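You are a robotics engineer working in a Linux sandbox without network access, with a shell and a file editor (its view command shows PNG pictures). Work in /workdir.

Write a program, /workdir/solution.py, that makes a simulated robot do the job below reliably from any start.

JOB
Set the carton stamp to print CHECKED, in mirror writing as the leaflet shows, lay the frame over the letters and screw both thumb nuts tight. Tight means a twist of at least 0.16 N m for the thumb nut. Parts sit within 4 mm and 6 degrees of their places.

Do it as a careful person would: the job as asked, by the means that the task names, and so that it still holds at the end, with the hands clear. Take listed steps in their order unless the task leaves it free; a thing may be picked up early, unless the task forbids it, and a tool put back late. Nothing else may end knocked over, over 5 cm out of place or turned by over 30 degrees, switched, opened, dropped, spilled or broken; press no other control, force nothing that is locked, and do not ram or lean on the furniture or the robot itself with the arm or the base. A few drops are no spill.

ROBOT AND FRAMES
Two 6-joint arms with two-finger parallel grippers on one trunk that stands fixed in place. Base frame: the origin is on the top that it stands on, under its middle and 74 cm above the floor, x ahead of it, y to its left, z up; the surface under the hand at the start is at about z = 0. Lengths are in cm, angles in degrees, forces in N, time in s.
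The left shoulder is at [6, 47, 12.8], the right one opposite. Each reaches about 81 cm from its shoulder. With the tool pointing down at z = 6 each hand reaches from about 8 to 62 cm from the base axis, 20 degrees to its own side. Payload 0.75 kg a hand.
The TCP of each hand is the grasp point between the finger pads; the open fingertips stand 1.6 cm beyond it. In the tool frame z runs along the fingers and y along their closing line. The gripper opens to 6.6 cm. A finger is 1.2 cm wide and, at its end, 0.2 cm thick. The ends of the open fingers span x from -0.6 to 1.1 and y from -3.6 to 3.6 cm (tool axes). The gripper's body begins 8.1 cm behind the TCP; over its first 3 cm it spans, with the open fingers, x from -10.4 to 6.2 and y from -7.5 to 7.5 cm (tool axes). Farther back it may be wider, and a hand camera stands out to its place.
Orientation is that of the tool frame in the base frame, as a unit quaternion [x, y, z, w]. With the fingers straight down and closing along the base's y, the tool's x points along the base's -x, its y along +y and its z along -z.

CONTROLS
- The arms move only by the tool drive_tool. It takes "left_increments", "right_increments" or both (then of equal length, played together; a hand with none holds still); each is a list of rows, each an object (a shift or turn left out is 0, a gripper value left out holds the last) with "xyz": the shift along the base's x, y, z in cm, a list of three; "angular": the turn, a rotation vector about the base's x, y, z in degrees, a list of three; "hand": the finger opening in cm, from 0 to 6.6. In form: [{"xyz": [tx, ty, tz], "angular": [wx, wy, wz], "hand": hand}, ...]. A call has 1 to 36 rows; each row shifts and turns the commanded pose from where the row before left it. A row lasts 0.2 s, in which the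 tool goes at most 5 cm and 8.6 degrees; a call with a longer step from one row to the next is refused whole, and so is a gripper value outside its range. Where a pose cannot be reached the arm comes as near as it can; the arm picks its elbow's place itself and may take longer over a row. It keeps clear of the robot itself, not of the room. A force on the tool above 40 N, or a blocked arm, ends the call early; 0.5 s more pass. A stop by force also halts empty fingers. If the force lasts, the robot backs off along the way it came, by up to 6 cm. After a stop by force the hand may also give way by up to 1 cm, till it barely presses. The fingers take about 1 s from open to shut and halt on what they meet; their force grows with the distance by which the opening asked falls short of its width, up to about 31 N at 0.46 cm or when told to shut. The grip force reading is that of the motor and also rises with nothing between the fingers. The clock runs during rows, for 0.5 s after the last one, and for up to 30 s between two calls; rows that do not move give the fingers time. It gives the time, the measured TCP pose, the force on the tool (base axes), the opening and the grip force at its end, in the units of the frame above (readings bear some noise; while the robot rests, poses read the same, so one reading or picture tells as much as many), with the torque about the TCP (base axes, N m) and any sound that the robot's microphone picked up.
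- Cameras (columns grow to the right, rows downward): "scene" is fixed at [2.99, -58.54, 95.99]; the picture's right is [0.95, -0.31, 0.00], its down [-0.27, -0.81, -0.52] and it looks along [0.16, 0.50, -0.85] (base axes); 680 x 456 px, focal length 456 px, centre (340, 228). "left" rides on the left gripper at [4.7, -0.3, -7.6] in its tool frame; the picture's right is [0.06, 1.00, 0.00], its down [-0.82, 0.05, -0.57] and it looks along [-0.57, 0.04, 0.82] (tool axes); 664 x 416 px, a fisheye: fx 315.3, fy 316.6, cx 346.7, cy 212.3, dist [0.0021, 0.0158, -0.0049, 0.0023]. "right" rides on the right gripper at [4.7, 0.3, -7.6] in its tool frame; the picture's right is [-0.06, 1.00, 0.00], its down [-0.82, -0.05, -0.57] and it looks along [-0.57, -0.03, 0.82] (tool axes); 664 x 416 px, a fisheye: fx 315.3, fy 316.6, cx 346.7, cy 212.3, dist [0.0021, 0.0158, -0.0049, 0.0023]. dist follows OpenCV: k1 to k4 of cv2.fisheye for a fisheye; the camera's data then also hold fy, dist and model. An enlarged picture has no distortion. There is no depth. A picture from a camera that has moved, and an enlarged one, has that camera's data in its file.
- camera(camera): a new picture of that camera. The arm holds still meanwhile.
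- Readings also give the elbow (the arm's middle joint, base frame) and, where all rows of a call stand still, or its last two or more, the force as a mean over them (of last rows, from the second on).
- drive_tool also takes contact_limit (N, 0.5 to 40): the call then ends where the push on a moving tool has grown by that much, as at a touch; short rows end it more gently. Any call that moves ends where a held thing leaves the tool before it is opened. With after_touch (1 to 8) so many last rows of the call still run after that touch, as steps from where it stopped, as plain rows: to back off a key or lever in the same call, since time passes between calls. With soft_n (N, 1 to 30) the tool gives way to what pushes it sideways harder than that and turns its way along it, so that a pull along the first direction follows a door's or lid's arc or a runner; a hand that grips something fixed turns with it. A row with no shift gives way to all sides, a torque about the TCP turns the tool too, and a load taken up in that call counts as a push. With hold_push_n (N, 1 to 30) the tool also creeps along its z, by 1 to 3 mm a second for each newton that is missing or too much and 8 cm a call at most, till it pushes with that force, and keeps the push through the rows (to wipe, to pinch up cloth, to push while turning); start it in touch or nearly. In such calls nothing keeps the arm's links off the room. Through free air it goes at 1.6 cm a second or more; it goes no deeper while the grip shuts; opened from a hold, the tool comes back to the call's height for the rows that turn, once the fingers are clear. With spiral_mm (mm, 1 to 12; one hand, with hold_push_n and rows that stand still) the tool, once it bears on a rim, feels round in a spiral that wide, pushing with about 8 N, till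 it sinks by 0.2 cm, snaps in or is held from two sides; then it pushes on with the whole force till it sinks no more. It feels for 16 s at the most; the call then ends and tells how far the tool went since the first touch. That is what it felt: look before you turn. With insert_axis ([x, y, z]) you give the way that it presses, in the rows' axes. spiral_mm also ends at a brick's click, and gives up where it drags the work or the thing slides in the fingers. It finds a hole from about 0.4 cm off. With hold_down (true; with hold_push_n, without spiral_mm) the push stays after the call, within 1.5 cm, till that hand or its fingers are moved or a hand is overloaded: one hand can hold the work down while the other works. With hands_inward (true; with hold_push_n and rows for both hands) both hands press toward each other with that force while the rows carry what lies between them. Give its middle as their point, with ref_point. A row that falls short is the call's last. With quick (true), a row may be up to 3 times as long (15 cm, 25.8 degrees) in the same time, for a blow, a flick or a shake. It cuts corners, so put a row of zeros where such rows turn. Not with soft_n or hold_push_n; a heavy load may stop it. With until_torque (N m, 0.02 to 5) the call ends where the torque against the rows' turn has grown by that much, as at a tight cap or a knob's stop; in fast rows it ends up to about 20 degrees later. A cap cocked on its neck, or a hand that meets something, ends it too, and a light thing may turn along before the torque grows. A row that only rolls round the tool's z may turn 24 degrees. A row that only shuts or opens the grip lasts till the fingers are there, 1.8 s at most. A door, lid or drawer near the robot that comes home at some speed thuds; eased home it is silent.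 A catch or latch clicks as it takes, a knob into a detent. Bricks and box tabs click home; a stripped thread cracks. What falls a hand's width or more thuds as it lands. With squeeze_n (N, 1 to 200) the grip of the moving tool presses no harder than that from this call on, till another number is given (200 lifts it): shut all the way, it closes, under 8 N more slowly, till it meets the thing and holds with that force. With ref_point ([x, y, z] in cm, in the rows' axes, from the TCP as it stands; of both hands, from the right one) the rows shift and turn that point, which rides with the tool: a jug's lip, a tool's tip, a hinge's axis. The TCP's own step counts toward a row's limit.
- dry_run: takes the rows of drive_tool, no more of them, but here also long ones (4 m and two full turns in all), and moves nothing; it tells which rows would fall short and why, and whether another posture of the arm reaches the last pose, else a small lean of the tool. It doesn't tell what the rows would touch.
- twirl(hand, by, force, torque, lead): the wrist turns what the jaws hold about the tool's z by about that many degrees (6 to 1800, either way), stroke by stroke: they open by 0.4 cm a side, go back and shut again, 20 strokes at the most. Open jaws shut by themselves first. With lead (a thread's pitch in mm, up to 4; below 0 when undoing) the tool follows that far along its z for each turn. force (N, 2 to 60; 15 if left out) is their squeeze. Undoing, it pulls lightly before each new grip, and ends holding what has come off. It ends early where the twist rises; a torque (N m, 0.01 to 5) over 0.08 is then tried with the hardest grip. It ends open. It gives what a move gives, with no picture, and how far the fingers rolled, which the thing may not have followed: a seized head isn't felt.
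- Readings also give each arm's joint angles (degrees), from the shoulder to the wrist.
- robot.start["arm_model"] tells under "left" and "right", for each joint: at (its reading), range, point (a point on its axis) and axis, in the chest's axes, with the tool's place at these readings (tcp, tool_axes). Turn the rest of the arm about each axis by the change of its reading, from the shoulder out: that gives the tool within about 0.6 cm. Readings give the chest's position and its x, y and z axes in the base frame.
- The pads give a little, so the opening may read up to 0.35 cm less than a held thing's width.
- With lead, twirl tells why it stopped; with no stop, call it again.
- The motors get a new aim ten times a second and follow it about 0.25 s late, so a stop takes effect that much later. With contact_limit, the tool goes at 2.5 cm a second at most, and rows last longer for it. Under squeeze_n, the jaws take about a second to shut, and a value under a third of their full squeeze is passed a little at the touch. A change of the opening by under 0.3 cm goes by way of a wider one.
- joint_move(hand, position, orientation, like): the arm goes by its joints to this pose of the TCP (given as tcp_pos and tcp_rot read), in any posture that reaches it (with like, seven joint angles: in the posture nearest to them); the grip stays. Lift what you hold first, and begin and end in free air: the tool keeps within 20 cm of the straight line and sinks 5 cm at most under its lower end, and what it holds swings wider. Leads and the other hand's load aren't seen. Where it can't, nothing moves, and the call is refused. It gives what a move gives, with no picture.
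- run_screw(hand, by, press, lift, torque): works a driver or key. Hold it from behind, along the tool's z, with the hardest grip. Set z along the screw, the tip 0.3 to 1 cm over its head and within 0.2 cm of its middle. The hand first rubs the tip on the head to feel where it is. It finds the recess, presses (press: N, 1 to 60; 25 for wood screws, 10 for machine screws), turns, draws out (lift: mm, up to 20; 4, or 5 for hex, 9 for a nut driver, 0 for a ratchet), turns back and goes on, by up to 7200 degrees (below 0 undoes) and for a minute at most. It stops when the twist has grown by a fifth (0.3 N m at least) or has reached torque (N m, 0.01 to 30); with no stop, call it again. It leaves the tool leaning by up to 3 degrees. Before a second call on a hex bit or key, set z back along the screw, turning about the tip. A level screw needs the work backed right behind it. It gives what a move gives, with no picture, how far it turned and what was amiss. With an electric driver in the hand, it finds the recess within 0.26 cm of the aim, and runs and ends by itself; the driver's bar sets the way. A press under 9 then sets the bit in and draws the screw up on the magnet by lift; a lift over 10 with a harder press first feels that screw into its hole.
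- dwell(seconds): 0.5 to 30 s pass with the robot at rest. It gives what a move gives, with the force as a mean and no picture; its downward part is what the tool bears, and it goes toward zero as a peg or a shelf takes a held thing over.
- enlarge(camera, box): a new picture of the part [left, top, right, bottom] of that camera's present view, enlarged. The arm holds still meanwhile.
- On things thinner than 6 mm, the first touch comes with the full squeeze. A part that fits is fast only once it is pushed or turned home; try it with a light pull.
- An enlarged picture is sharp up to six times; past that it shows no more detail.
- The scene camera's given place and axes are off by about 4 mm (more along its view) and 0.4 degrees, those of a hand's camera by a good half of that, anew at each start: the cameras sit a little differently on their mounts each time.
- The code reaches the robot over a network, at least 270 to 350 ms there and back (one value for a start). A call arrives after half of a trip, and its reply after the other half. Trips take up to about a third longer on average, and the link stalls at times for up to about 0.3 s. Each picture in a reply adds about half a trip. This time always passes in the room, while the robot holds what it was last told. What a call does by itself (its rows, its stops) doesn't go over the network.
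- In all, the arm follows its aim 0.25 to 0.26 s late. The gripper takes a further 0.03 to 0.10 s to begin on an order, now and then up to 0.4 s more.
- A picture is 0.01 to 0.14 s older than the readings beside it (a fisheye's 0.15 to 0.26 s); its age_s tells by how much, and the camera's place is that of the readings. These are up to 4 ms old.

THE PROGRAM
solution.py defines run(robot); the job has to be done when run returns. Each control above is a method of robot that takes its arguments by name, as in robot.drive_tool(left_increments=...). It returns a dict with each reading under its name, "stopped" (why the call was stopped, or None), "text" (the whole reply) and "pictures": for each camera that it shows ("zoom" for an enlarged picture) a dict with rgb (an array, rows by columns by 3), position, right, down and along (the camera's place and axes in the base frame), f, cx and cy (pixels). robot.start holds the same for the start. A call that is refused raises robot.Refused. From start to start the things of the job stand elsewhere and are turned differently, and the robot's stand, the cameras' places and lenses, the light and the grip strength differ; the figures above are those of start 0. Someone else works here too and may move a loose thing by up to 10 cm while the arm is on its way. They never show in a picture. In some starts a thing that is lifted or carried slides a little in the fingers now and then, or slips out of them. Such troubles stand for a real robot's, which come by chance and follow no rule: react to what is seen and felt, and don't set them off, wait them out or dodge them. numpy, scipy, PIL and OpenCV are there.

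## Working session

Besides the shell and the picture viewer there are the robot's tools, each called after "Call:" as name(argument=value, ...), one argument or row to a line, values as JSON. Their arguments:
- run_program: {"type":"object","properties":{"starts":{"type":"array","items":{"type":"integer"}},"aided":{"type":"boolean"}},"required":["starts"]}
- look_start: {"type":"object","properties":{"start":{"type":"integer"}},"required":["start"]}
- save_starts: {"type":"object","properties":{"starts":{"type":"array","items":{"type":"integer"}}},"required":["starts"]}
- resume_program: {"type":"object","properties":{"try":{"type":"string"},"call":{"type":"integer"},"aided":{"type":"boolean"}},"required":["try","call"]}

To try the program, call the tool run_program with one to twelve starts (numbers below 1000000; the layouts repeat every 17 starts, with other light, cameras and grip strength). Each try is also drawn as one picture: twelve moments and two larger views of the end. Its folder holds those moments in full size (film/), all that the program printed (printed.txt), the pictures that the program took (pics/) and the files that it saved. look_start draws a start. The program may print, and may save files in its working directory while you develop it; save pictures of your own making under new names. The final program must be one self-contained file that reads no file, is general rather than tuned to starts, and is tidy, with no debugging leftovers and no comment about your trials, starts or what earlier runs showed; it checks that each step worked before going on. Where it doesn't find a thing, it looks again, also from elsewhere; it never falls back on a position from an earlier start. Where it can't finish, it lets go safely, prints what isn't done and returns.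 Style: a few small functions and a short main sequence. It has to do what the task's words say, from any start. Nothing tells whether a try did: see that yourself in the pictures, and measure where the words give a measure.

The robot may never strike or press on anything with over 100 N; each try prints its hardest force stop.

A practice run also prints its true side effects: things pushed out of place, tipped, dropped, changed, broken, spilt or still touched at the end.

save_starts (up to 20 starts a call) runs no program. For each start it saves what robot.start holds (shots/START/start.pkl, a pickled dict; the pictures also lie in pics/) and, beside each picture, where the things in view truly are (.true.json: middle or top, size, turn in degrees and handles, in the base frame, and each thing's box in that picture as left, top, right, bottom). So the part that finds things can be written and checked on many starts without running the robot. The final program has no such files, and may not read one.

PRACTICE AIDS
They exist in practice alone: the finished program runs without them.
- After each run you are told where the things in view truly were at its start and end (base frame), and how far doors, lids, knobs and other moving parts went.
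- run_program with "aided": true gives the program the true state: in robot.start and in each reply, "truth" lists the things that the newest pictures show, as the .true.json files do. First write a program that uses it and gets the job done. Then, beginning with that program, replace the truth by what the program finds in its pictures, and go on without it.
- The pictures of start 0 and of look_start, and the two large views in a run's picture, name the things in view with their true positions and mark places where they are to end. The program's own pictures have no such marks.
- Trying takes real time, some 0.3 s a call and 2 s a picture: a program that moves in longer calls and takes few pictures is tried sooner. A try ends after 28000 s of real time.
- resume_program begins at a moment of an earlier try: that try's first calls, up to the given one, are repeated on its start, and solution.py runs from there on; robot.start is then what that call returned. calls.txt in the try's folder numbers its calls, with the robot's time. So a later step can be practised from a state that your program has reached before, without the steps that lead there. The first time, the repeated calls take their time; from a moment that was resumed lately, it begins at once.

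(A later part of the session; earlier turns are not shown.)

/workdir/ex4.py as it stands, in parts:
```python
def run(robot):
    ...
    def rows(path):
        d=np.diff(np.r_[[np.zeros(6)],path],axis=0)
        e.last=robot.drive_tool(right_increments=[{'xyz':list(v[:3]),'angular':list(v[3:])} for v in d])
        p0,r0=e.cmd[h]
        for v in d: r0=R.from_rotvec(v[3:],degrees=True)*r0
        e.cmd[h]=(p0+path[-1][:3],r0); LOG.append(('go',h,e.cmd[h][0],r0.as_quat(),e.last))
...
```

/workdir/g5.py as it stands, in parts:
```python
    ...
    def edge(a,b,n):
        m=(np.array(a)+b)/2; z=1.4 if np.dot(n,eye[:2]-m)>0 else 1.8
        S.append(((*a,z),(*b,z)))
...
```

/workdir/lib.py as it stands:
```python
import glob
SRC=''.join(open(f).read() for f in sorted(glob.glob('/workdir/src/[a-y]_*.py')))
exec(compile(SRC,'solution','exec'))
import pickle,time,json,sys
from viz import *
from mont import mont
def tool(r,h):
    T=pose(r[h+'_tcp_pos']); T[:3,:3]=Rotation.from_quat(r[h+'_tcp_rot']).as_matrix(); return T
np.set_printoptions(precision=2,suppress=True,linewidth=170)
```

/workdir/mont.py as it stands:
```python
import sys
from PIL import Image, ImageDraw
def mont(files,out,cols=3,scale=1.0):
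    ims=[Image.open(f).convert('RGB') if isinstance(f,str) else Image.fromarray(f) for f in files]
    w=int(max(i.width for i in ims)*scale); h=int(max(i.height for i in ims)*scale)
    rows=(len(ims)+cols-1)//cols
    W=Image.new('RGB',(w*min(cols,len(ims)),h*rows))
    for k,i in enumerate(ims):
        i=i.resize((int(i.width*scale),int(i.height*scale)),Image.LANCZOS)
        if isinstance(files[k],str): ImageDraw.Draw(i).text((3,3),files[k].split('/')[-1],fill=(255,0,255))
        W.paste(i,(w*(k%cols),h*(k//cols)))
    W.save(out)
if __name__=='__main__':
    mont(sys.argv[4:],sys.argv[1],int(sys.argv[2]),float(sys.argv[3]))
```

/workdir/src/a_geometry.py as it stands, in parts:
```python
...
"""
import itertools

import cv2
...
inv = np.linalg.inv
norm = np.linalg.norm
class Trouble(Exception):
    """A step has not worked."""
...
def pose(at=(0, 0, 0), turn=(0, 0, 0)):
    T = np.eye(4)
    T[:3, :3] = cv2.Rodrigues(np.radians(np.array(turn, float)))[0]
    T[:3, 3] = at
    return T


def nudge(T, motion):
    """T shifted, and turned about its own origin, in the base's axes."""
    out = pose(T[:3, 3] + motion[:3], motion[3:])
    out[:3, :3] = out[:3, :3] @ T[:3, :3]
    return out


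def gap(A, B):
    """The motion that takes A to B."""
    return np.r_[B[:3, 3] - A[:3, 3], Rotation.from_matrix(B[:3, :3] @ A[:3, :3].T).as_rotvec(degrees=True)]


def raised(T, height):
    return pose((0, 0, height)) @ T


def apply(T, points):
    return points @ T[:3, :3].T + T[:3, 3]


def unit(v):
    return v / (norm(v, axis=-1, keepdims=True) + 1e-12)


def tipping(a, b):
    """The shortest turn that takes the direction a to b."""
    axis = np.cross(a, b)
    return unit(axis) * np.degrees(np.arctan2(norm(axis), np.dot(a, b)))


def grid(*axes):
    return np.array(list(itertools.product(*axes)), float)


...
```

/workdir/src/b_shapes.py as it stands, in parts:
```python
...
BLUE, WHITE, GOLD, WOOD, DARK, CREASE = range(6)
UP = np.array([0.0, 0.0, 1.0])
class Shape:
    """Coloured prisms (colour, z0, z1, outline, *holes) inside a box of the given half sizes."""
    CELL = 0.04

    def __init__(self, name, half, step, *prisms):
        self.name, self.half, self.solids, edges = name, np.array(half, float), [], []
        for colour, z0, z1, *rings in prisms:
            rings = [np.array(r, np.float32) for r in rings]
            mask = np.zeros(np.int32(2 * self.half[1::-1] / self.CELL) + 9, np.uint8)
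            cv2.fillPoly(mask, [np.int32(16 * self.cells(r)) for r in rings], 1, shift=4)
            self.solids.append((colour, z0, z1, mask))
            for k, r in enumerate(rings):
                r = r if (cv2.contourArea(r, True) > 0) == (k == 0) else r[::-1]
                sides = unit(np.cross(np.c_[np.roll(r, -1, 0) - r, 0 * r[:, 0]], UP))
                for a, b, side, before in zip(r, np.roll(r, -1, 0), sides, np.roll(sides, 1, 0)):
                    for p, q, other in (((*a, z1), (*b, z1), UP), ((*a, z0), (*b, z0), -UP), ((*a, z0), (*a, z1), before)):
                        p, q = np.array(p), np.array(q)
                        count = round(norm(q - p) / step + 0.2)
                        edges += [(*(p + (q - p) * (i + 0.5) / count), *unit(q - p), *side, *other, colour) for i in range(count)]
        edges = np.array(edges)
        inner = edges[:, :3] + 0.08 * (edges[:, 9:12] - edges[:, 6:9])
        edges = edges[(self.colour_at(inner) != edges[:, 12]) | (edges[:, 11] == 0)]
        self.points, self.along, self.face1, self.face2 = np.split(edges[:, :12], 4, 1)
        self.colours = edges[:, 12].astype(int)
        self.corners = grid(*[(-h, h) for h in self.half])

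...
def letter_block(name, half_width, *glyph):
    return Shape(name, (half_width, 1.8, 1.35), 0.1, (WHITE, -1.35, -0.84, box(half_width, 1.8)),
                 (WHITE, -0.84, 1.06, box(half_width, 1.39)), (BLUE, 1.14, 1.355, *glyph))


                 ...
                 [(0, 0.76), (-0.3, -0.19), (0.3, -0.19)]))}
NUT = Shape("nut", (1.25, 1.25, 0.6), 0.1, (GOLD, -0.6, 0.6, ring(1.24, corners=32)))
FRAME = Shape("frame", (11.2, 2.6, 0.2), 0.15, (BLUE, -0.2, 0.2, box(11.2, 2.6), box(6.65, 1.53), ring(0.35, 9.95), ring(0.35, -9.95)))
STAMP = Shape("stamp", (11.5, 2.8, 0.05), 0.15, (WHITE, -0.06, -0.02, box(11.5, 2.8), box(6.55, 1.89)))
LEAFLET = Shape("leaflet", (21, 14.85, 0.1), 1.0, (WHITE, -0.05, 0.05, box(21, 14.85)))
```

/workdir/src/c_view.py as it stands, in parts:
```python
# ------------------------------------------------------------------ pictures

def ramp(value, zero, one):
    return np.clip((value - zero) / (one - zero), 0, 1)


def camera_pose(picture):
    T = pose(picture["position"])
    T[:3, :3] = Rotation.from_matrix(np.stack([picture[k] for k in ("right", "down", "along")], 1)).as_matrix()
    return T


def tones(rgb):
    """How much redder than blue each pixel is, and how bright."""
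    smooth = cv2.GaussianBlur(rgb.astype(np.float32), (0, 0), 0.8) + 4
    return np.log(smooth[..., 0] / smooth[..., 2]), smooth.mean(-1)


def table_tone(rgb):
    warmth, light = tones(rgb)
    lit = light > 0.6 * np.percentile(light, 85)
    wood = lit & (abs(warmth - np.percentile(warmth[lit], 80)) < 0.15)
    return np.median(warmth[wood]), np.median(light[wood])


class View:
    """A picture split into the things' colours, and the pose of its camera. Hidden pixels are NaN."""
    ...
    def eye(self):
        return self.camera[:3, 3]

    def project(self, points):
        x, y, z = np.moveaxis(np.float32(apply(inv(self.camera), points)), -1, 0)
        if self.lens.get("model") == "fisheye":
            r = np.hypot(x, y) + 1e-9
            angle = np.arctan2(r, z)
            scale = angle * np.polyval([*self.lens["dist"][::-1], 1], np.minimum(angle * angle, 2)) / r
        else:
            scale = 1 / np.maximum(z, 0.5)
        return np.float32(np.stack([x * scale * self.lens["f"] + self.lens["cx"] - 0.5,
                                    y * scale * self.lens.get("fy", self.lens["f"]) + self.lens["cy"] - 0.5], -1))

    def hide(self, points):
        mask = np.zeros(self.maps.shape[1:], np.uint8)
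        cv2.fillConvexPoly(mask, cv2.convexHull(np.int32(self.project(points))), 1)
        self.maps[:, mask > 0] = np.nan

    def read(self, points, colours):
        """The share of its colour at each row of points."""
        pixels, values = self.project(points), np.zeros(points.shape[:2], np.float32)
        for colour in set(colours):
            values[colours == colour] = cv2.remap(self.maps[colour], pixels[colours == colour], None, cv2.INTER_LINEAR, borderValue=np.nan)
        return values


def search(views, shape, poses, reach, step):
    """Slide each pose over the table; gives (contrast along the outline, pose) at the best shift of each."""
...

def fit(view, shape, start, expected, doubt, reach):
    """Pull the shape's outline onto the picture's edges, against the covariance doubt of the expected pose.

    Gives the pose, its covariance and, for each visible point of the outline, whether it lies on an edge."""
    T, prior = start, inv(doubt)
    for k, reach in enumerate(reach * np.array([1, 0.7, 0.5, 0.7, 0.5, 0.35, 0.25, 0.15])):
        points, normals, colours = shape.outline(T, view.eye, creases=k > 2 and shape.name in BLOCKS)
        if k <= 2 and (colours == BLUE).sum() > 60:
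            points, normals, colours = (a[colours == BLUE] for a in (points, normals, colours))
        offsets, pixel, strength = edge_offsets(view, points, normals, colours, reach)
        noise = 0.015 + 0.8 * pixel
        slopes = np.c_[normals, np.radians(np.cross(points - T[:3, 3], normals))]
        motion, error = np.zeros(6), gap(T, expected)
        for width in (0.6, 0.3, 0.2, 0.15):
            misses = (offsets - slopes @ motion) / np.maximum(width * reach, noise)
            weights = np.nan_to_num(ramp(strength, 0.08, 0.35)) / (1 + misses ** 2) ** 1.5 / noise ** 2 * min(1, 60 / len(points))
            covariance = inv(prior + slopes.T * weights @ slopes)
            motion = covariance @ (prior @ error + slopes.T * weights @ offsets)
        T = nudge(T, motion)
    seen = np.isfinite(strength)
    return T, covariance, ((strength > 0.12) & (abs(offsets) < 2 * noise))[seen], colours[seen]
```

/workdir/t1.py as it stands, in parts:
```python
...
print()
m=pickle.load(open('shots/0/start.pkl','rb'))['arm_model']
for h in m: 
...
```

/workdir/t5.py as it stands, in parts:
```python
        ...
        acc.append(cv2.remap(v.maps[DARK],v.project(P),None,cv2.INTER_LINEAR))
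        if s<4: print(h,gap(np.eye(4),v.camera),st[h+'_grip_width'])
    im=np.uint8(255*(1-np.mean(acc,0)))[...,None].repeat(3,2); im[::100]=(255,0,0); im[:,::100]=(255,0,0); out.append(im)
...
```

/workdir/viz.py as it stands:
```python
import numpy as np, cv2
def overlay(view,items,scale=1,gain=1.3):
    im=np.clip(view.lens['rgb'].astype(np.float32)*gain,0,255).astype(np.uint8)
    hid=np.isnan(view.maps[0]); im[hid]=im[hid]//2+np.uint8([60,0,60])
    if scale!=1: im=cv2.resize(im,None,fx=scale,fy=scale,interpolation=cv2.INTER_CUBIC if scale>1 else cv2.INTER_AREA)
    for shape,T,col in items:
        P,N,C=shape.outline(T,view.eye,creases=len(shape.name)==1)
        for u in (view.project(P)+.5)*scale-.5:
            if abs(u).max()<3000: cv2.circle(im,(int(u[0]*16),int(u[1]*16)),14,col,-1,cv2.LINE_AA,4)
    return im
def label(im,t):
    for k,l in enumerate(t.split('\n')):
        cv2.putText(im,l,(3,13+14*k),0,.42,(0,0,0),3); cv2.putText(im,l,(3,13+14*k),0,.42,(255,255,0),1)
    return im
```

View /workdir/v/a.png

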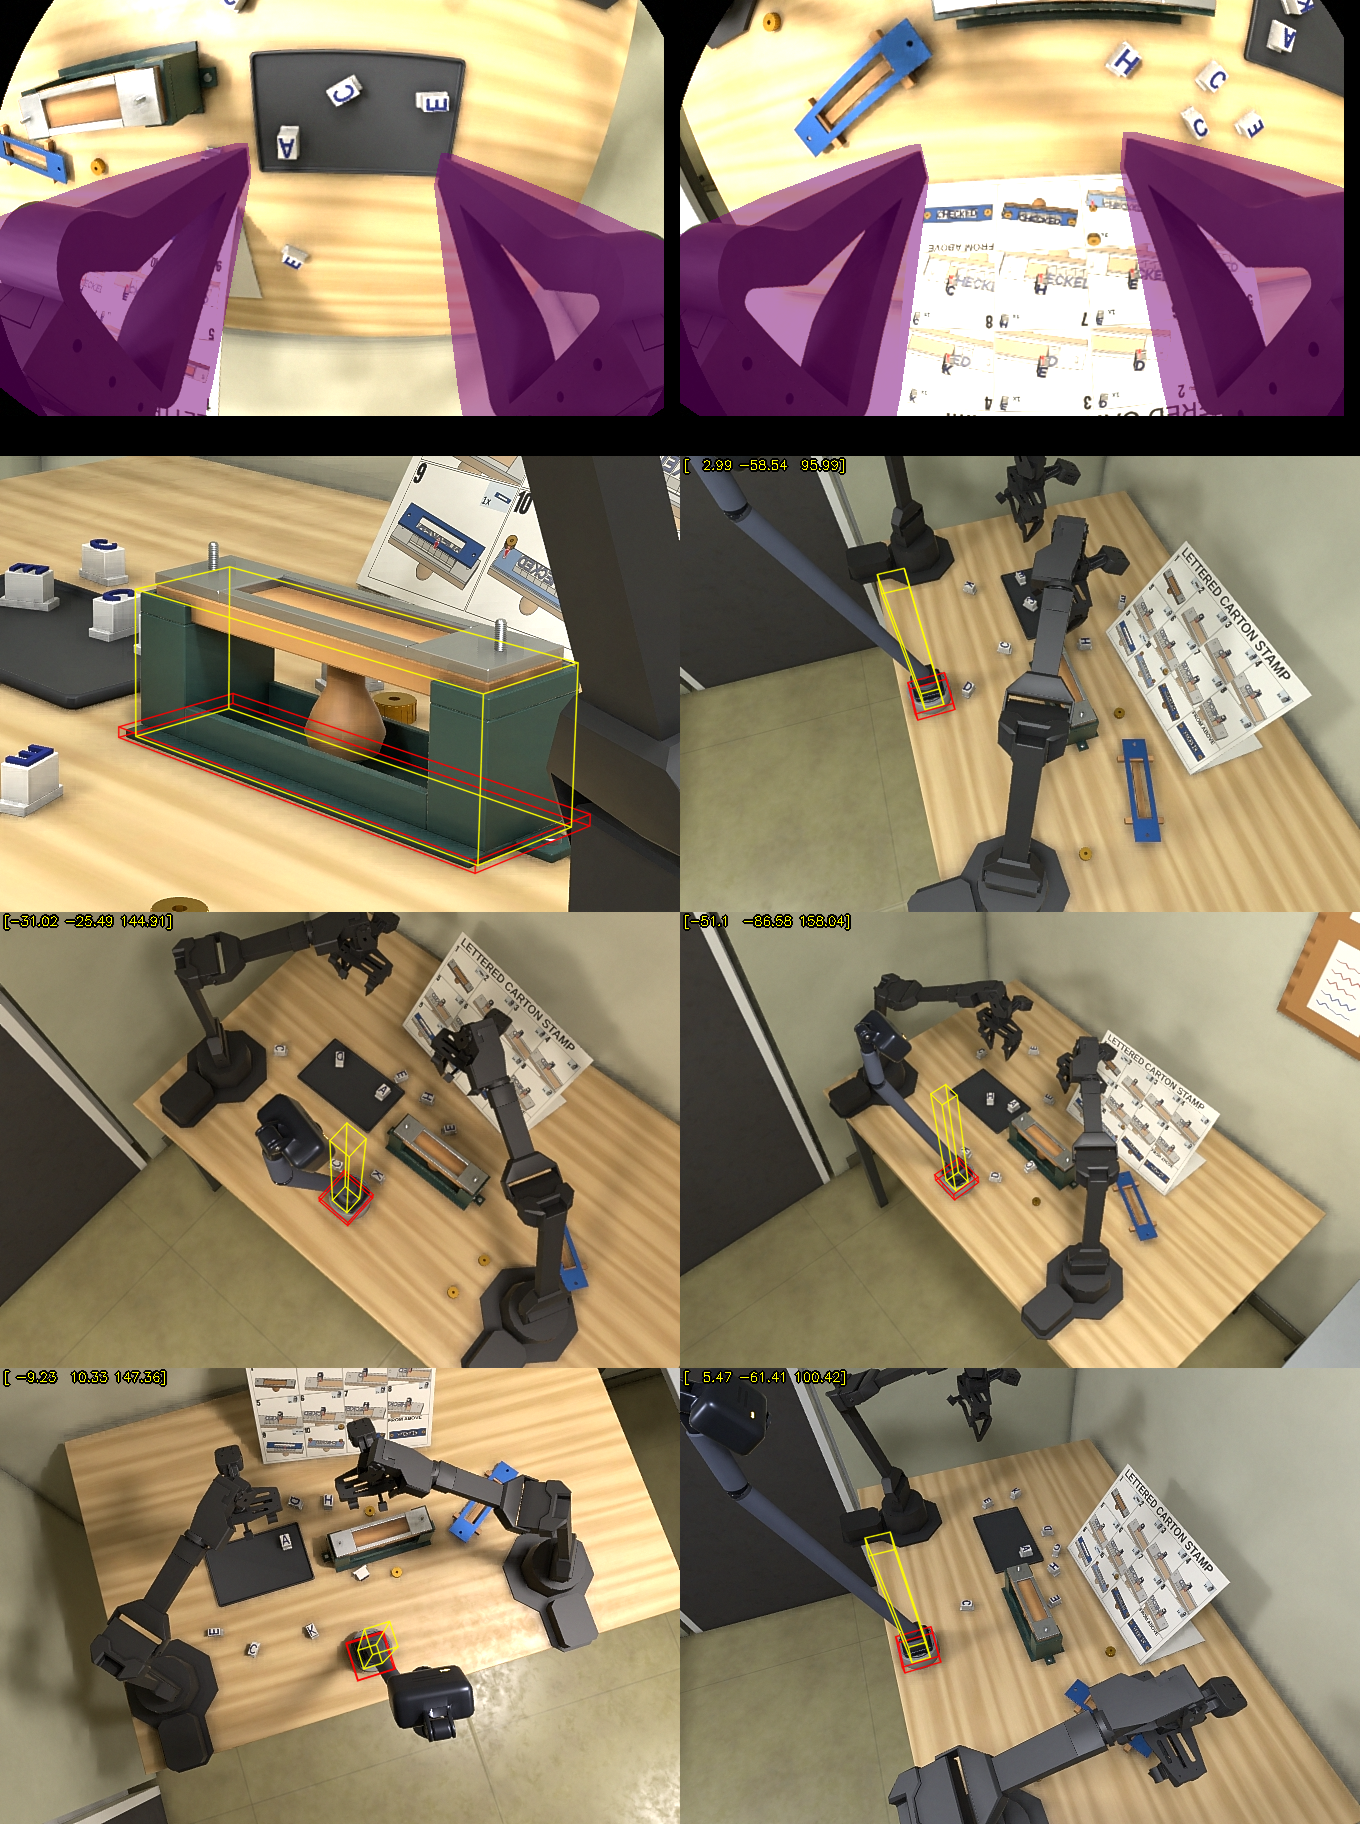

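```bash
cd /workdir && python3 - <<'E'
s=open('src/b_shapes.py').read()
s=s.replace('''    """Coloured prisms (colour, z0, z1, outline, *holes) inside a box of the given half sizes."""''','''    """Coloured prisms (colour, z0, z1, outline, *holes) inside a box of the given half sizes.

    The edges are sampled at the given step; slop tells how far they may appear from their true places."""''')
s=s.replace("""    def __init__(self, name, half, step, *prisms):
        self.name, self.half, self.solids, edges = name, np.array(half, float), [], []""","""    def __init__(self, name, half, step, slop, *prisms):
        self.name, self.half, self.slop, self.solids, edges = name, np.array(half, float), slop, [], []""")
s=s.replace("1.35), 0.1, (WHITE","1.35), 0.1, 0.015, (WHITE").replace("0.6), 0.1, (GOLD","0.6), 0.1, 0.03, (GOLD").replace("0.2), 0.15, (BLUE","0.2), 0.15, 0.02, (BLUE").replace("0.05), 0.15, (WHITE","0.05), 0.15, 0.04, (WHITE").replace("0.1), 1.0, (WHITE","0.1), 1.0, 0.2, (WHITE")
s=s.rstrip()+'''
TIP = np.array([(0.75, 3.3), (0.75, 3.5), (0.17, 5.48), (-1.9, 4.2), (-0.22, 3.3)])
OPEN_TIPS = Shape("fingertips", (2, 6, 0.1), 0.05, 0.02, (DARK, -0.02, 0.02, TIP), (DARK, -0.02, 0.02, TIP * [1, -1]))

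# The gripper in its tool frame: one shut finger as a stack of rectangles (z, x0, x1, y0, y1), and the body.
SECTIONS = np.array([(1.65, -0.3, 0.85, -0.05, 0.3), (-4.5, -3.2, 2.2, 0.35, 2.8), (-7.2, -3.2, 3, 0.8, 4.5)])
FINGER = np.concatenate([grid((x0, (x0 + x1) / 2, x1), (y0, y1), [z]) for z, x0, x1, y0, y1
                         in np.r_[np.linspace(*SECTIONS[:2], 10), np.linspace(*SECTIONS[1:], 4)[1:]]])
BODY = np.concatenate([grid(np.linspace(-10.4, 6.2, 10), np.linspace(-7.5, 7.5, 9), [-8.1]), grid((-3, 0, 3), np.linspace(-7.5, 7.5, 9), [-7.2]),
                       grid((4, 6.2), (-2, 0, 2), [-6.8]), grid([-11.5], (-3, 0, 3), (-9, -11, -13)), grid((-5, 5), (-5, 5), (-12, -16, -20, -24))])


def fingers(opening):
    return [(FINGER + [0, opening / 2, 0]) * [1, side, 1] for side in (1, -1)]


'''
open('src/b_shapes.py','w').write(s)
s=open('src/c_view.py').read()
s=s.replace("noise = 0.015 + 0.8 * pixel","noise = shape.slop + 0.8 * pixel").replace("min(1, 60 / len(points))","min(1, 30 / len(points))")
s=s.replace('''def fit(view, shape, start, expected, doubt, reach):
    """Pull the shape's outline onto the picture's edges, against the covariance doubt of the expected pose.

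    Gives the pose, its covariance and, for each visible point of the outline, whether it lies on an edge."""
''','''def fit(view, shape, start, expected, doubt, reach):
    """Pull the shape's outline onto the picture's edges, against the covariance doubt of the expected pose."""
''')
s=s.replace('''    seen = np.isfinite(strength)
    return T, covariance, ((strength > 0.12) & (abs(offsets) < 2 * noise))[seen], colours[seen]
''','''    seen, met = np.isfinite(strength), (strength > 0.12) & (abs(offsets) < 2 * noise)
    return Fit(shape, T, covariance, met.sum() / (seen.sum() + 10), (met & (colours == BLUE)).sum() / ((seen & (colours == BLUE)).sum() + 10), seen.mean())
''')
s=s.replace('''def ramp(value''','''# share: how much of the visible outline lies on edges; blue: the same for its blue part; seen: how much of it is in view.
Fit = collections.namedtuple("Fit", "shape pose covariance share blue seen")


def ramp(value''')
open('src/c_view.py','w').write(s)
s=open('src/a_geometry.py').read()
s=s.replace("import itertools\n","import collections\nimport itertools\n").replace("def grid(","def spread(*sigmas):\n    return np.diag(np.square(sigmas))\n\n\ndef wrap(angle):\n    return (angle + 180) % 360 - 180\n\n\ndef heading(v):\n    return np.degrees(np.arctan2(v[1], v[0]))\n\n\ndef grid(")
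open('src/a_geometry.py','w').write(s)
E
cat > src/d_arm.py <<'E'
# ------------------------------------------------------------------ the arms

POINT_DOWN = pose(turn=(0, 180, 0))
STAMP_TOP = 9.1
TRAVEL_HEIGHT = 18.0


class Thing:
    def __init__(self, shape, T, sure=True):
        self.shape, self.pose, self.sure = shape, T, sure

    @property
    def at(self):
        return self.pose[:3, 3]

    def hull(self, margin=0.0):
        return apply(self.pose, self.shape.corners + margin * np.sign(self.shape.corners))


class Alignment:
    """Kalman filter for the stamp's place and for how far each hand truly lies from its reading.

    A hand's error is a sum of smooth terms in its posture and a local term that fades away from the last picture."""
    SIGMAS = np.repeat([(0.5, 4), (0.3, 1.3), (0.3, 1.3), (0.3, 1.3), (0.1, 0.5), (0.1, 0.5), (0.15, 0.7)], 3, axis=1).ravel()

    def __init__(self):
        self.state, self.covariance = np.zeros(87), spread(*self.SIGMAS, *self.SIGMAS, 5, 5, 20)
        self.first_stamp = None

    @property
    def stamp(self):
        x, y, yaw = self.state[84:]
        return nudge(self.first_stamp, np.array([x, y, 0, 0, 0, yaw]))

    @staticmethod
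    def nearness(A, B):
        distance = norm(gap(A, B) / [10, 10, 10, 80, 80, 80])
        return 0.99 * np.exp(-0.1 * distance - distance ** 2)

    def slopes(self, arm, reading):
        out = reading[:3, 3] - arm.shoulder
        azimuth, roll = heading(out), np.radians(heading(reading[:3, 1]) - heading(out))
        terms = [1, (norm(out[:2]) - 45) / 20, out[2] / 15, (abs(azimuth) - 55) / 45, np.cos(roll), np.sin(roll), self.nearness(arm.looked_from, reading)]
        H = np.zeros((6, 87))
        H[:, 42 * arm.number:][:, :42] = np.kron(terms, np.kron(np.eye(2), pose(turn=(0, 0, azimuth))[:3, :3]))
        return H

    def error(self, arm, reading):
        return self.slopes(arm, reading) @ self.state

    def advance(self, arm, reading):
        kept, local = np.ones(87), np.arange(36, 42) + 42 * arm.number
        kept[local] = self.nearness(arm.looked_from, reading)
        self.state, self.covariance = kept * self.state, kept * self.covariance * kept[:, None]
        self.covariance[local, local] += (1 - kept[local] ** 2) * self.SIGMAS[36:] ** 2
        arm.looked_from = reading

    def measure(self, arm, view, shape, start, expected, sigmas, reach, least=0.45):
        """Fit a thing that is expected within these sigmas, and learn from it if at least that share of it fits."""
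        lever = np.eye(6)
        lever[:3, 3:] = np.cross(np.radians(np.eye(3)), expected[:3, 3] - arm.looked_from[:3, 3]).T
        H = -lever @ self.slopes(arm, arm.looked_from)
        H[[0, 1, 5], [84, 85, 86]] = shape is STAMP
        doubt = H @ self.covariance @ H.T + spread(*sigmas)
        found = fit(view, shape, start, expected, doubt, reach)
        if found.share < least:
            return None
        gain = self.covariance @ H.T @ inv(doubt)
        self.state = self.state + gain @ gap(expected, found.pose)
        self.covariance = self.covariance - gain @ (doubt - found.covariance) @ gain.T
        before, view.camera = view.camera, arm.truly(arm.looked_from) @ arm.mount
        return view.camera @ inv(before) @ found.pose


class Arm:
    """One arm with its hand camera. Poses given to it and taken from it are true poses, as far as they are known."""
    UPPER, FORE, HAND = 30.6, 30.0, 20.0

    def __init__(self, robot, side, alignment):
        self.robot, self.side, self.alignment, self.number = robot, side, alignment, int(side == "right")
        self.shoulder = np.add(robot.start["arm_model"][side]["point"][1], robot.start["chest position"])
        self.held, self.grip = None, None
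        self.note(robot.start)
        self.looked_from, self.fisheye = self.reading, robot.start["pictures"][side]
        self.tone = table_tone(self.fisheye["rgb"])
        self.given_mount = inv(self.reading) @ camera_pose(self.fisheye)
        view, tips = View(self.fisheye, self.given_mount, self.tone), pose((0, 0, 1.6))
        seen = fit(view, OPEN_TIPS, search([view], OPEN_TIPS, [tips], 0.6, 0.1)[0][1], tips, spread(*[0.3] * 6), 0.3)
        self.mount = tips @ inv(seen.pose) @ self.given_mount

    def note(self, reply):
        self.reading, self.opening = pose(reply[self.side + "_tcp_pos"]), reply[self.side + "_grip_width"]
        self.reading[:3, :3] = Rotation.from_quat(reply[self.side + "_tcp_rot"]).as_matrix()
        return reply

    def truly(self, reading):
        return nudge(reading, self.alignment.error(self, reading))

    def as_read(self, T):
        return nudge(T, -self.alignment.error(self, nudge(T, -self.alignment.error(self, T))))

    @property
    def tool(self):
        return self.truly(self.reading)

    def posture(self, reading):
        """Stretch from shoulder to wrist, the wrist's bend, and its roll as the tool's heading against the arm's."""
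        wrist = reading[:3, 3] - self.HAND * reading[:3, 2] - self.shoulder
        stretch, level = norm(wrist), unit(wrist * [1, 1, 0])
        corner = np.arccos(np.clip((stretch ** 2 + self.FORE ** 2 - self.UPPER ** 2) / (2 * stretch * self.FORE), -1, 1))
        slope = np.arcsin(wrist[2] / stretch) - corner
        forearm = level * np.cos(slope) + UP * np.sin(slope)
        hinge = unit(np.cross(forearm, reading[:3, 2])) @ reading[:3, :3]
        return stretch, np.degrees(np.arccos(forearm @ reading[:3, 2])), np.degrees(np.arctan2(-hinge[0], hinge[1])), heading(wrist)

    def strain(self, T):
        """0 for an easy pose, growing toward the arm's limits, infinite beyond them."""
        stretch, bend, roll, _ = self.posture(self.as_read(T))
        if not (16 < stretch < 59 and 20 < bend < 122 and abs(roll) < 168):
            return np.inf
        return ramp(stretch, 55, 59) ** 2 + ramp(abs(roll), 145, 168) ** 2

    def leaned(self, reading):
        """The pose, with the tool leaning outward as far as it takes to reach it."""
        axis = np.cross(unit((reading[:3, 3] - self.shoulder) * [1, 1, 0]), UP)
        for _ in range(30):
            stretch, bend, *_ = self.posture(reading)
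            if stretch > 58.5 or bend > 120:
                reading = nudge(reading, np.r_[0, 0, 0, 2 * axis])
        return reading

    def unwound(self, reading):
        """A pose as place, lean and heading, the heading counted so that the wrist never rolls through its stop."""
        lean = tipping(-UP, reading[:3, 2])
        _, _, roll, azimuth = self.posture(reading)
        yaw = heading((pose(turn=-lean) @ reading)[:3, 1]) - 90
        return np.r_[reading[:3, 3], lean[:2], azimuth + roll + wrap(yaw - azimuth - roll)]

    def drive(self, motions, **options):
        for first in range(0, len(motions), 36):
            rows = [m if isinstance(m, dict) else {"xyz": m[:3].tolist(), "angular": m[3:].tolist()} for m in motions[first:first + 36]]
            reply = self.note(self.robot.drive_tool(**{self.side + "_increments": rows}, **options))
            if self.held and self.opening < 1.0:
                raise Trouble(f"the {self.held.shape.name} has slipped out of the fingers")
            if reply["stopped"]:
                return reply["stopped"]

    def glide(self, *readings, step=4.0):
        """Straight lines through these read poses, without correction."""
        marks, motions = [self.unwound(T) for T in (self.reading, *readings)], []
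        for a, b in zip(marks, marks[1:]):
            count = int(max(norm(b[:3] - a[:3]) / step, norm(b[3:] - a[3:]) / 7.5)) + 1
            poses = [pose(m[:3], (*m[3:5], 0)) @ pose(turn=(0, 0, m[5])) for m in np.linspace(a, b, count + 1)]
            motions += [gap(A, B) for A, B in zip(poses, poses[1:])] + [{}]
        stopped = self.drive(motions[:-1])
        if stopped:
            raise Trouble(f"the {self.side} arm was stopped: {stopped}")

    def travel(self, T, settle=0.5):
        """Rise, cross the table above everything on it and come down to T."""
        goal = self.as_read(T)
        height = max(TRAVEL_HEIGHT, goal[2, 3])
        if norm(gap(self.reading, goal)[:2]) > 2.5 or norm(gap(self.reading, goal)[3:]) > 20:
            if self.reading[2, 3] < TRAVEL_HEIGHT - 2:
                self.glide(self.leaned(raised(self.reading, TRAVEL_HEIGHT + 0.5 - self.reading[2, 3])), step=3)
            self.glide(self.leaned(raised(goal, height - goal[2, 3])))
        if settle:
            self.move(T, settle)

    def move(self, T, within=0.1, press=2.5, rounds=8):
        """Go straight to T and correct till the hand is there; the command goes at most press deeper than the hand."""
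        goal, lag = self.as_read(T), np.zeros(6)
        for _ in range(rounds):
            before, miss = self.reading, gap(self.reading, goal)
            if norm(miss[:2]) < within and abs(miss[2]) < 0.08 + within and norm(miss[3:]) < 0.4 + 3 * within:
                return True
            if norm(miss[:3]) < 1.5:
                miss[:3] = np.clip(miss[:3], [-2, -2, -press] - lag[:3], 2.5 - lag[:3])
            self.glide(nudge(before, miss), step=2)
            lag += miss - gap(before, self.reading)
        return False

    def open(self, width):
        self.held = None
        self.drive([{"hand": width}])

    def look(self, points=None, least=110):
        """A picture from this hand; enlarged about the points, if there are any."""
        if points is None:
            picture = self.robot.camera(camera=self.side)["pictures"][self.side]
        else:
            height, width = self.fisheye["rgb"].shape[:2]
            pixels = project(self.fisheye, self.tool @ self.mount, points).clip(0, (width, height))
            size = np.clip(np.ptp(pixels, axis=0).max(), least, height - 2)
            corner = ((pixels.min(0) + pixels.max(0) - size) / 2).clip(0, (width - size, height - size))
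            picture = self.robot.enlarge(camera=self.side, box=np.int32([*corner, *corner + size]).tolist())["pictures"]["zoom"]
        self.reading = camera_pose(picture) @ inv(self.given_mount)
        self.alignment.advance(self, self.reading)
        view = View(picture, self.tool @ self.mount, self.tone)
        for finger in fingers(self.opening):
            view.hide(apply(self.tool, finger))
        return view


E
python3 - <<'E'
s=open('/workdir/src/c_view.py').read()
old=s[s.index("    def project(self"):s.index("    def hide(")]
s=s.replace(old,'''    def project(self, points):
        return project(self.lens, self.camera, points)

''')
s=s.replace('''def tones(rgb)''','''def project(lens, camera, points):
    x, y, z = np.moveaxis(np.float32(apply(inv(camera), points)), -1, 0)
    if lens.get("model") == "fisheye":
        r = np.hypot(x, y) + 1e-9
        angle = np.arctan2(r, z)
        scale = angle * np.polyval([*lens["dist"][::-1], 1], np.minimum(angle * angle, 2)) / r
    else:
        scale = 1 / np.maximum(z, 0.5)
    return np.float32(np.stack([x * scale * lens["f"] + lens["cx"] - 0.5, y * scale * lens.get("fy", lens["f"]) + lens["cy"] - 0.5], -1))


def tones(rgb)''')
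open('/workdir/src/c_view.py','w').write(s)
E
cat > t8.py <<'E'
from lib import *
class Fake:
    def enlarge(s,**k): return s.next
    camera=enlarge
for run,c in (('005_start10',(30,-10)),('005_start13',(20,-10))):
    st,L=pickle.load(open(f'runs/{run}/log.pkl','rb')); rb=Fake(); rb.start=st
    al=Alignment(); arms={h:Arm(rb,h,al) for h in ('left','right')}; al.first_stamp=pose((c[0]+1,c[1]-1,STAMP_TOP),(0,0,-87)); out=[]
    for e in L:
        if e[0]!='zoom': continue
        a=arms[e[1]]; a.note(e[4]); rb.next=e[3]; v=a.look(np.zeros((1,3))); pred=al.error(a,a.reading); S0=al.stamp
        start=search([v],STAMP,[nudge(al.stamp,np.r_[0,0,0,0,0,y]) for y in ((-8,-4,0,4,8) if not out else (0,))],3 if not out else 1,.3 if not out else .2)[0][1]
        T=al.measure(a,v,STAMP,start,al.stamp,[.01]*6,.7 if not out else .4)
        q=e[4][e[1]+'_joint angles']
        print(a.reading[:3,3].round(0),'roll %.0f/%.0f bend %.0f/%.0f'%(a.posture(a.reading)[2],q[6],a.posture(a.reading)[1],q[5]),T is not None,'inn',al.error(a,a.reading)-pred,'e',al.error(a,a.reading),al.stamp[:2,3],'%.1f'%heading(al.stamp[:3,0]))
        out.append(overlay(v,[(STAMP,al.stamp,(255,0,0))],.5))
mont(out[:20],'v/a.png',5,1)
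E
python3 t8.py
```

```text
[ 33. -10.  20.] roll -54/54 bend 93/93 True inn [ 0.01 -0.   -0.02  1.08 -0.83  0.04] e [ 0.01 -0.   -0.02  1.08 -0.83  0.04] [ 30.31 -10.61] -87.5
[ 34. -10.  20.] roll -53/53 bend 93/93 True inn [-0.01 -0.   -0.   -0.   -0.06 -0.62] e [ 0.   -0.01 -0.02  1.06 -0.91 -0.58] [ 30.3 -10.6] -88.1
[ 33. -10.  19.] roll -55/55 bend 92/92 True inn [-0.02  0.01 -0.   -0.05 -0.   -0.28] e [-0.02  0.01 -0.02  1.03 -0.88 -0.85] [ 30.3  -10.55] -88.4
[ 33. -10.  19.] roll -54/54 bend 92/92 True inn [ 0.01  0.    0.01  0.01 -0.07 -0.07] e [-0.    0.01 -0.01  1.03 -0.96 -0.93] [ 30.31 -10.54] -88.5
[33. -9. 20.] roll -55/55 bend 93/92 True inn [-0.01 -0.    0.   -0.01  0.03 -0.08] e [-0.01  0.01 -0.01  1.04 -0.93 -1.01] [ 30.3  -10.53] -88.6
[ 33. -11.  19.] roll -54/54 bend 91/91 True inn [ 0.02  0.02  0.03  0.01 -0.08 -0.53] e [ 0.01  0.03  0.01  1.03 -1.02 -1.54] [ 30.28 -10.48] -89.1
[ 33. -10.  20.] roll -54/54 bend 92/92 True inn [-0.03  0.01 -0.01  0.03  0.15 -0.05] e [-0.02  0.05  0.    1.06 -0.87 -1.59] [ 30.26 -10.47] -89.1
[ 33. -10.  21.] roll -54/54 bend 94/94 True inn [-0.   -0.02 -0.01 -0.05 -0.   -0.01] e [-0.02  0.03 -0.01  1.02 -0.86 -1.6 ] [ 30.26 -10.48] -89.2
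[ 33. -10.  19.] roll -54/54 bend 90/90 True inn [ 0.    0.   -0.01  0.   -0.   -0.02] e [-0.02  0.03 -0.02  1.02 -0.87 -1.61] [ 30.26 -10.48] -89.2
[ 33. -10.  19.] roll -54/54 bend 92/92 True inn [ 0.01 -0.    0.01  0.   -0.07 -0.07] e [-0.01  0.03 -0.01  1.03 -0.95 -1.69] [ 30.27 -10.48] -89.2
[ 33. -10.  19.] roll -54/54 bend 90/90 True inn [-0.   -0.   -0.   -0.   -0.   -0.02] e [-0.01  0.03 -0.01  1.02 -0.95 -1.7 ] [ 30.28 -10.48] -89.2
[ 33. -10.  20.] roll -54/54 bend 94/94 True inn [ 0.02 -0.01 -0.   -0.01 -0.08 -0.08] e [ 0.01  0.01 -0.02  1.01 -1.03 -1.78] [ 30.28 -10.48] -89.3
[ 33. -10.  19.] roll -54/54 bend 92/92 True inn [ 0.    0.   -0.    0.02  0.03 -0.17] e [ 0.02  0.02 -0.02  1.03 -0.99 -1.95] [ 30.31 -10.48] -89.5
[ 33. -10.  19.] roll -54/54 bend 93/93 True inn [-0.   -0.   -0.01 -0.03  0.01 -0.  ] e [ 0.01  0.01 -0.03  1.   -0.98 -1.95] [ 30.31 -10.48] -89.5
[ 33. -10.  19.] roll -55/55 bend 90/90 True inn [-0.    0.01  0.01  0.05 -0.02 -0.06] e [ 0.01  0.02 -0.01  1.05 -1.   -2.01] [ 30.29 -10.48] -89.6
[ 33. -10.  19.] roll -54/54 bend 91/91 True inn [-0.01 -0.    0.   -0.04  0.03 -0.03] e [ 0.    0.02 -0.01  1.01 -0.97 -2.04] [ 30.29 -10.47] -89.6
[ 33. -10.  20.] roll -52/52 bend 92/92 True inn [ 0.01  0.01 -0.    0.03 -0.02 -0.02] e [ 0.01  0.03 -0.01  1.04 -1.   -2.06] [ 30.29 -10.47] -89.6
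[ 33. -10.  20.] roll -56/56 bend 92/92 True inn [-0.   -0.   -0.   -0.01  0.04  0.  ] e [ 0.    0.02 -0.01  1.03 -0.96 -2.05] [ 30.29 -10.47] -89.6
[ 33. -10.  20.] roll -54/54 bend 92/92 True inn [-0.    0.    0.    0.01  0.01  0.01] e [ 0.    0.02 -0.01  1.04 -0.94 -2.05] [ 30.29 -10.47] -89.6
[33. -2. 21.] roll -59/59 bend 110/110 True inn [-0.02 -0.01 -0.   -0.01  0.13 -0.18] e [-0.04  0.01 -0.03  1.09 -0.68 -2.22] [ 30.29 -10.45] -89.8
[ 33. -18.  21.] roll -48/48 bend 91/91 True inn [ 0.02  0.01  0.03 -0.02 -0.08 -0.19] e [ 0.04  0.05  0.02  0.9  -1.16 -2.38] [ 30.27 -10.43] -89.9
[ 38. -10.  26.] roll -49/49 bend 112/111 True inn [-0.02  0.   -0.03 -0.08  0.06 -0.07] e [-0.01  0.03 -0.05  0.84 -0.99 -2.45] [ 30.27 -10.44] -90.0
[ 27. -10.  21.] roll -61/61 bend 93/94 True inn [-0.02  0.02  0.01  0.03 -0.01  0.07] e [-0.02  0.05 -0.01  1.13 -0.82 -2.32] [ 30.29 -10.43] -90.0
[30. -7. 24.] roll 1/-1 bend 101/101 True inn [ 0.   -0.03 -0.02  0.01  0.01 -0.07] e [-0.01  0.01 -0.04  1.08 -0.88 -2.44] [ 30.27 -10.42] -90.0
[30. -7. 24.] roll 31/-31 bend 101/101 True inn [ 0.01 -0.03  0.01  0.01 -0.09  0.03] e [ 0.01 -0.01 -0.03  1.09 -0.97 -2.4 ] [ 30.25 -10.42] -90.0
[ 30. -10.  23.] roll 78/-78 bend 99/99 True inn [ 0.03 -0.01 -0.04  0.25 -0.17 -0.08] e [ 0.04 -0.02 -0.06  1.29 -1.2  -2.43] [ 30.24 -10.42] -90.0
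[ 27. -10.  21.] roll 119/-119 bend 93/93 True inn [ 0.03 -0.01  0.    0.11 -0.03 -0.04] e [ 0.06 -0.01 -0.05  1.46 -1.13 -2.42] [ 30.23 -10.43] -90.0
[ 30. -13.  23.] roll -115/115 bend 97/97 True inn [ 0.    0.01 -0.02  0.18  0.03 -0.04] e [-0.02  0.03 -0.04  1.32 -0.99 -2.44] [ 30.23 -10.43] -90.0
[ 30. -13.  23.] roll -145/145 bend 97/97 True inn [ 0.    0.01 -0.02  0.1   0.   -0.01] e [-0.    0.03 -0.06  1.44 -1.04 -2.44] [ 30.23 -10.43] -90.0
[ 30. -13.  17.] roll -145/145 bend 85/86 True inn [ 0.04  0.01 -0.03  0.09 -0.06 -0.03] e [ 0.03  0.06 -0.06  1.51 -1.08 -2.41] [ 30.21 -10.43] -90.0
[ 33. -10.  30.] roll -54/54 bend 116/116 True inn [-0.01 -0.   -0.05  0.07  0.09  0.03] e [-0.07 -0.01 -0.09  1.12 -0.84 -2.48] [ 30.21 -10.43] -90.0
[ 23. -10.  20.] roll -65/65 bend 87/88 True inn [ 0.01 -0.01 -0.06  0.13 -0.53  0.06] e [ 0.01 -0.01 -0.06  0.13 -0.53  0.06] [ 20.22 -10.38] -87.9
[ 24. -10.  20.] roll -64/64 bend 87/87 True inn [-0.01 -0.01  0.   -0.01  0.08 -0.03] e [ 0.   -0.02 -0.06  0.1  -0.46  0.03] [ 20.2  -10.39] -87.9
[ 22. -10.  20.] roll -66/66 bend 87/87 True inn [-0.03 -0.02 -0.02 -0.05  0.03 -0.25] e [-0.02 -0.04 -0.08  0.07 -0.42 -0.22] [ 20.17 -10.38] -88.2
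[ 23. -10.  20.] roll -65/65 bend 87/87 True inn [ 0.    0.   -0.01  0.02 -0.07 -0.03] e [-0.02 -0.03 -0.08  0.08 -0.49 -0.25] [ 20.18 -10.37] -88.2
[23. -9. 20.] roll -66/66 bend 88/88 True inn [ 0.01  0.   -0.01  0.04  0.06 -0.34] e [-0.01 -0.03 -0.09  0.13 -0.43 -0.58] [ 20.19 -10.35] -88.6
[ 23. -11.  20.] roll -65/65 bend 87/87 True inn [ 0.02 -0.   -0.01 -0.04 -0.04 -0.12] e [ 0.01 -0.03 -0.09  0.07 -0.48 -0.71] [ 20.2  -10.33] -88.7
[ 23. -10.  20.] roll -65/65 bend 87/87 True inn [ 0.    0.    0.01  0.02 -0.04  0.03] e [ 0.01 -0.03 -0.09  0.1  -0.51 -0.68] [ 20.21 -10.33] -88.7
[ 23. -10.  21.] roll -65/65 bend 89/89 True inn [-0.    0.01  0.01  0.03  0.02 -0.01] e [ 0.01 -0.02 -0.08  0.14 -0.48 -0.69] [ 20.21 -10.33] -88.6
[ 23. -10.  20.] roll -65/65 bend 86/86 True inn [ 0.   -0.   -0.    0.04 -0.02 -0.02] e [ 0.01 -0.02 -0.08  0.16 -0.51 -0.7 ] [ 20.21 -10.34] -88.7
[ 23. -10.  20.] roll -65/65 bend 87/87 True inn [ 0.01 -0.01  0.01 -0.01 -0.06 -0.07] e [ 0.03 -0.03 -0.07  0.15 -0.57 -0.77] [ 20.22 -10.34] -88.7
[ 23. -10.  20.] roll -65/65 bend 85/85 True inn [ 0.01 -0.01 -0.   -0.01  0.05 -0.19] e [ 0.03 -0.04 -0.07  0.14 -0.52 -0.96] [ 20.26 -10.35] -88.9
[ 23. -10.  20.] roll -66/66 bend 90/89 True inn [ 0.01 -0.   -0.    0.   -0.05 -0.06] e [ 0.05 -0.04 -0.08  0.15 -0.58 -1.02] [ 20.26 -10.35] -89.0
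[ 23. -10.  20.] roll -66/65 bend 87/87 True inn [-0.    0.    0.01 -0.02 -0.02  0.05] e [ 0.04 -0.04 -0.07  0.13 -0.59 -0.97] [ 20.25 -10.34] -88.9
[ 23. -10.  20.] roll -65/65 bend 88/88 True inn [-0.01 -0.   -0.   -0.05  0.02  0.02] e [ 0.04 -0.05 -0.08  0.08 -0.57 -0.95] [ 20.25 -10.34] -88.9
[ 23. -10.  20.] roll -66/66 bend 86/86 True inn [-0.    0.    0.    0.04 -0.02 -0.02] e [ 0.03 -0.04 -0.07  0.12 -0.58 -0.97] [ 20.25 -10.34] -88.9
[ 23. -10.  20.] roll -65/65 bend 87/87 True inn [-0.03  0.   -0.01  0.02  0.07  0.14] e [ 0.01 -0.04 -0.09  0.14 -0.51 -0.83] [ 20.24 -10.35] -88.8
[ 23. -10.  20.] roll -64/64 bend 87/87 True inn [ 0.01 -0.01 -0.   -0.04 -0.06  0.01] e [ 0.02 -0.05 -0.09  0.1  -0.57 -0.83] [ 20.24 -10.35] -88.8
[ 23. -10.  20.] roll -68/68 bend 87/87 True inn [ 0.01  0.01  0.01  0.04 -0.03 -0.  ] e [ 0.02 -0.04 -0.08  0.14 -0.6  -0.83] [ 20.24 -10.35] -88.8
[ 23. -10.  20.] roll -66/66 bend 87/87 True inn [-0.   -0.   -0.   -0.02 -0.   -0.  ] e [ 0.02 -0.04 -0.08  0.12 -0.6  -0.83] [ 20.24 -10.35] -88.8
[23. -2. 22.] roll -69/69 bend 99/98 True inn [-0.04 -0.03 -0.04 -0.01  0.23 -0.46] e [-0.03 -0.06 -0.11  0.21 -0.28 -1.29] [ 20.26 -10.31] -89.2
[ 23. -18.  22.] roll -60/60 bend 88/88 True inn [ 0.06  0.    0.07  0.28 -0.26 -0.21] e [ 0.1  -0.03 -0.    0.34 -0.86 -1.45] [ 20.26 -10.29] -89.4
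[ 28. -10.  26.] roll -59/59 bend 101/101 True inn [-0.02 -0.01 -0.03  0.06  0.05 -0.02] e [ 0.01 -0.04 -0.07  0.33 -0.57 -1.5 ] [ 20.26 -10.31] -89.4
[ 17. -10.  22.] roll -74/74 bend 90/90 True inn [-0.03 -0.03 -0.03 -0.19  0.09 -0.11] e [ 0.03 -0.06 -0.09  0.23 -0.5  -1.59] [ 20.22 -10.3 ] -89.6
[20. -7. 24.] roll -11/11 bend 97/97 True inn [-0.02 -0.02  0.01 -0.15  0.09 -0.09] e [-0.01 -0.08 -0.08  0.1  -0.39 -1.68] [ 20.22 -10.3 ] -89.6
[20. -7. 24.] roll 19/-19 bend 98/98 True inn [ 0.   -0.01 -0.03 -0.09 -0.03  0.04] e [-0.   -0.09 -0.1  -0.   -0.41 -1.64] [ 20.22 -10.29] -89.6
[ 20. -10.  24.] roll 66/-66 bend 96/96 True inn [ 0.02  0.   -0.02 -0.12 -0.19  0.02] e [ 0.03 -0.08 -0.11 -0.11 -0.66 -1.58] [ 20.21 -10.29] -89.6
[ 17. -10.  22.] roll 107/-107 bend 93/93 True inn [ 0.01 -0.03 -0.   -0.05 -0.02 -0.05] e [ 0.05 -0.09 -0.11 -0.06 -0.73 -1.6 ] [ 20.2 -10.3] -89.6
[ 20. -13.  24.] roll -128/128 bend 94/94 True inn [ 0.01 -0.02 -0.01  0.04 -0.06 -0.05] e [ 0.03 -0.07 -0.09  0.29 -0.71 -1.69] [ 20.2  -10.29] -89.6
[ 20. -13.  24.] roll -158/158 bend 94/94 True inn [ 0.01 -0.01 -0.01  0.06 -0.05 -0.03] e [ 0.05 -0.09 -0.1   0.29 -0.8  -1.7 ] [ 20.2  -10.29] -89.6
[ 20. -13.  19.] roll -159/158 bend 84/84 True inn [ 0.02 -0.01  0.05  0.06 -0.01  0.03] e [ 0.07 -0.08 -0.04  0.3  -0.81 -1.61] [ 20.19 -10.28] -89.6
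[ 23. -10.  30.] roll -65/66 bend 108/108 True inn [-0.01  0.02 -0.02 -0.    0.06 -0.  ] e [-0.03 -0.04 -0.12  0.32 -0.43 -1.78] [ 20.18 -10.28] -89.6
```

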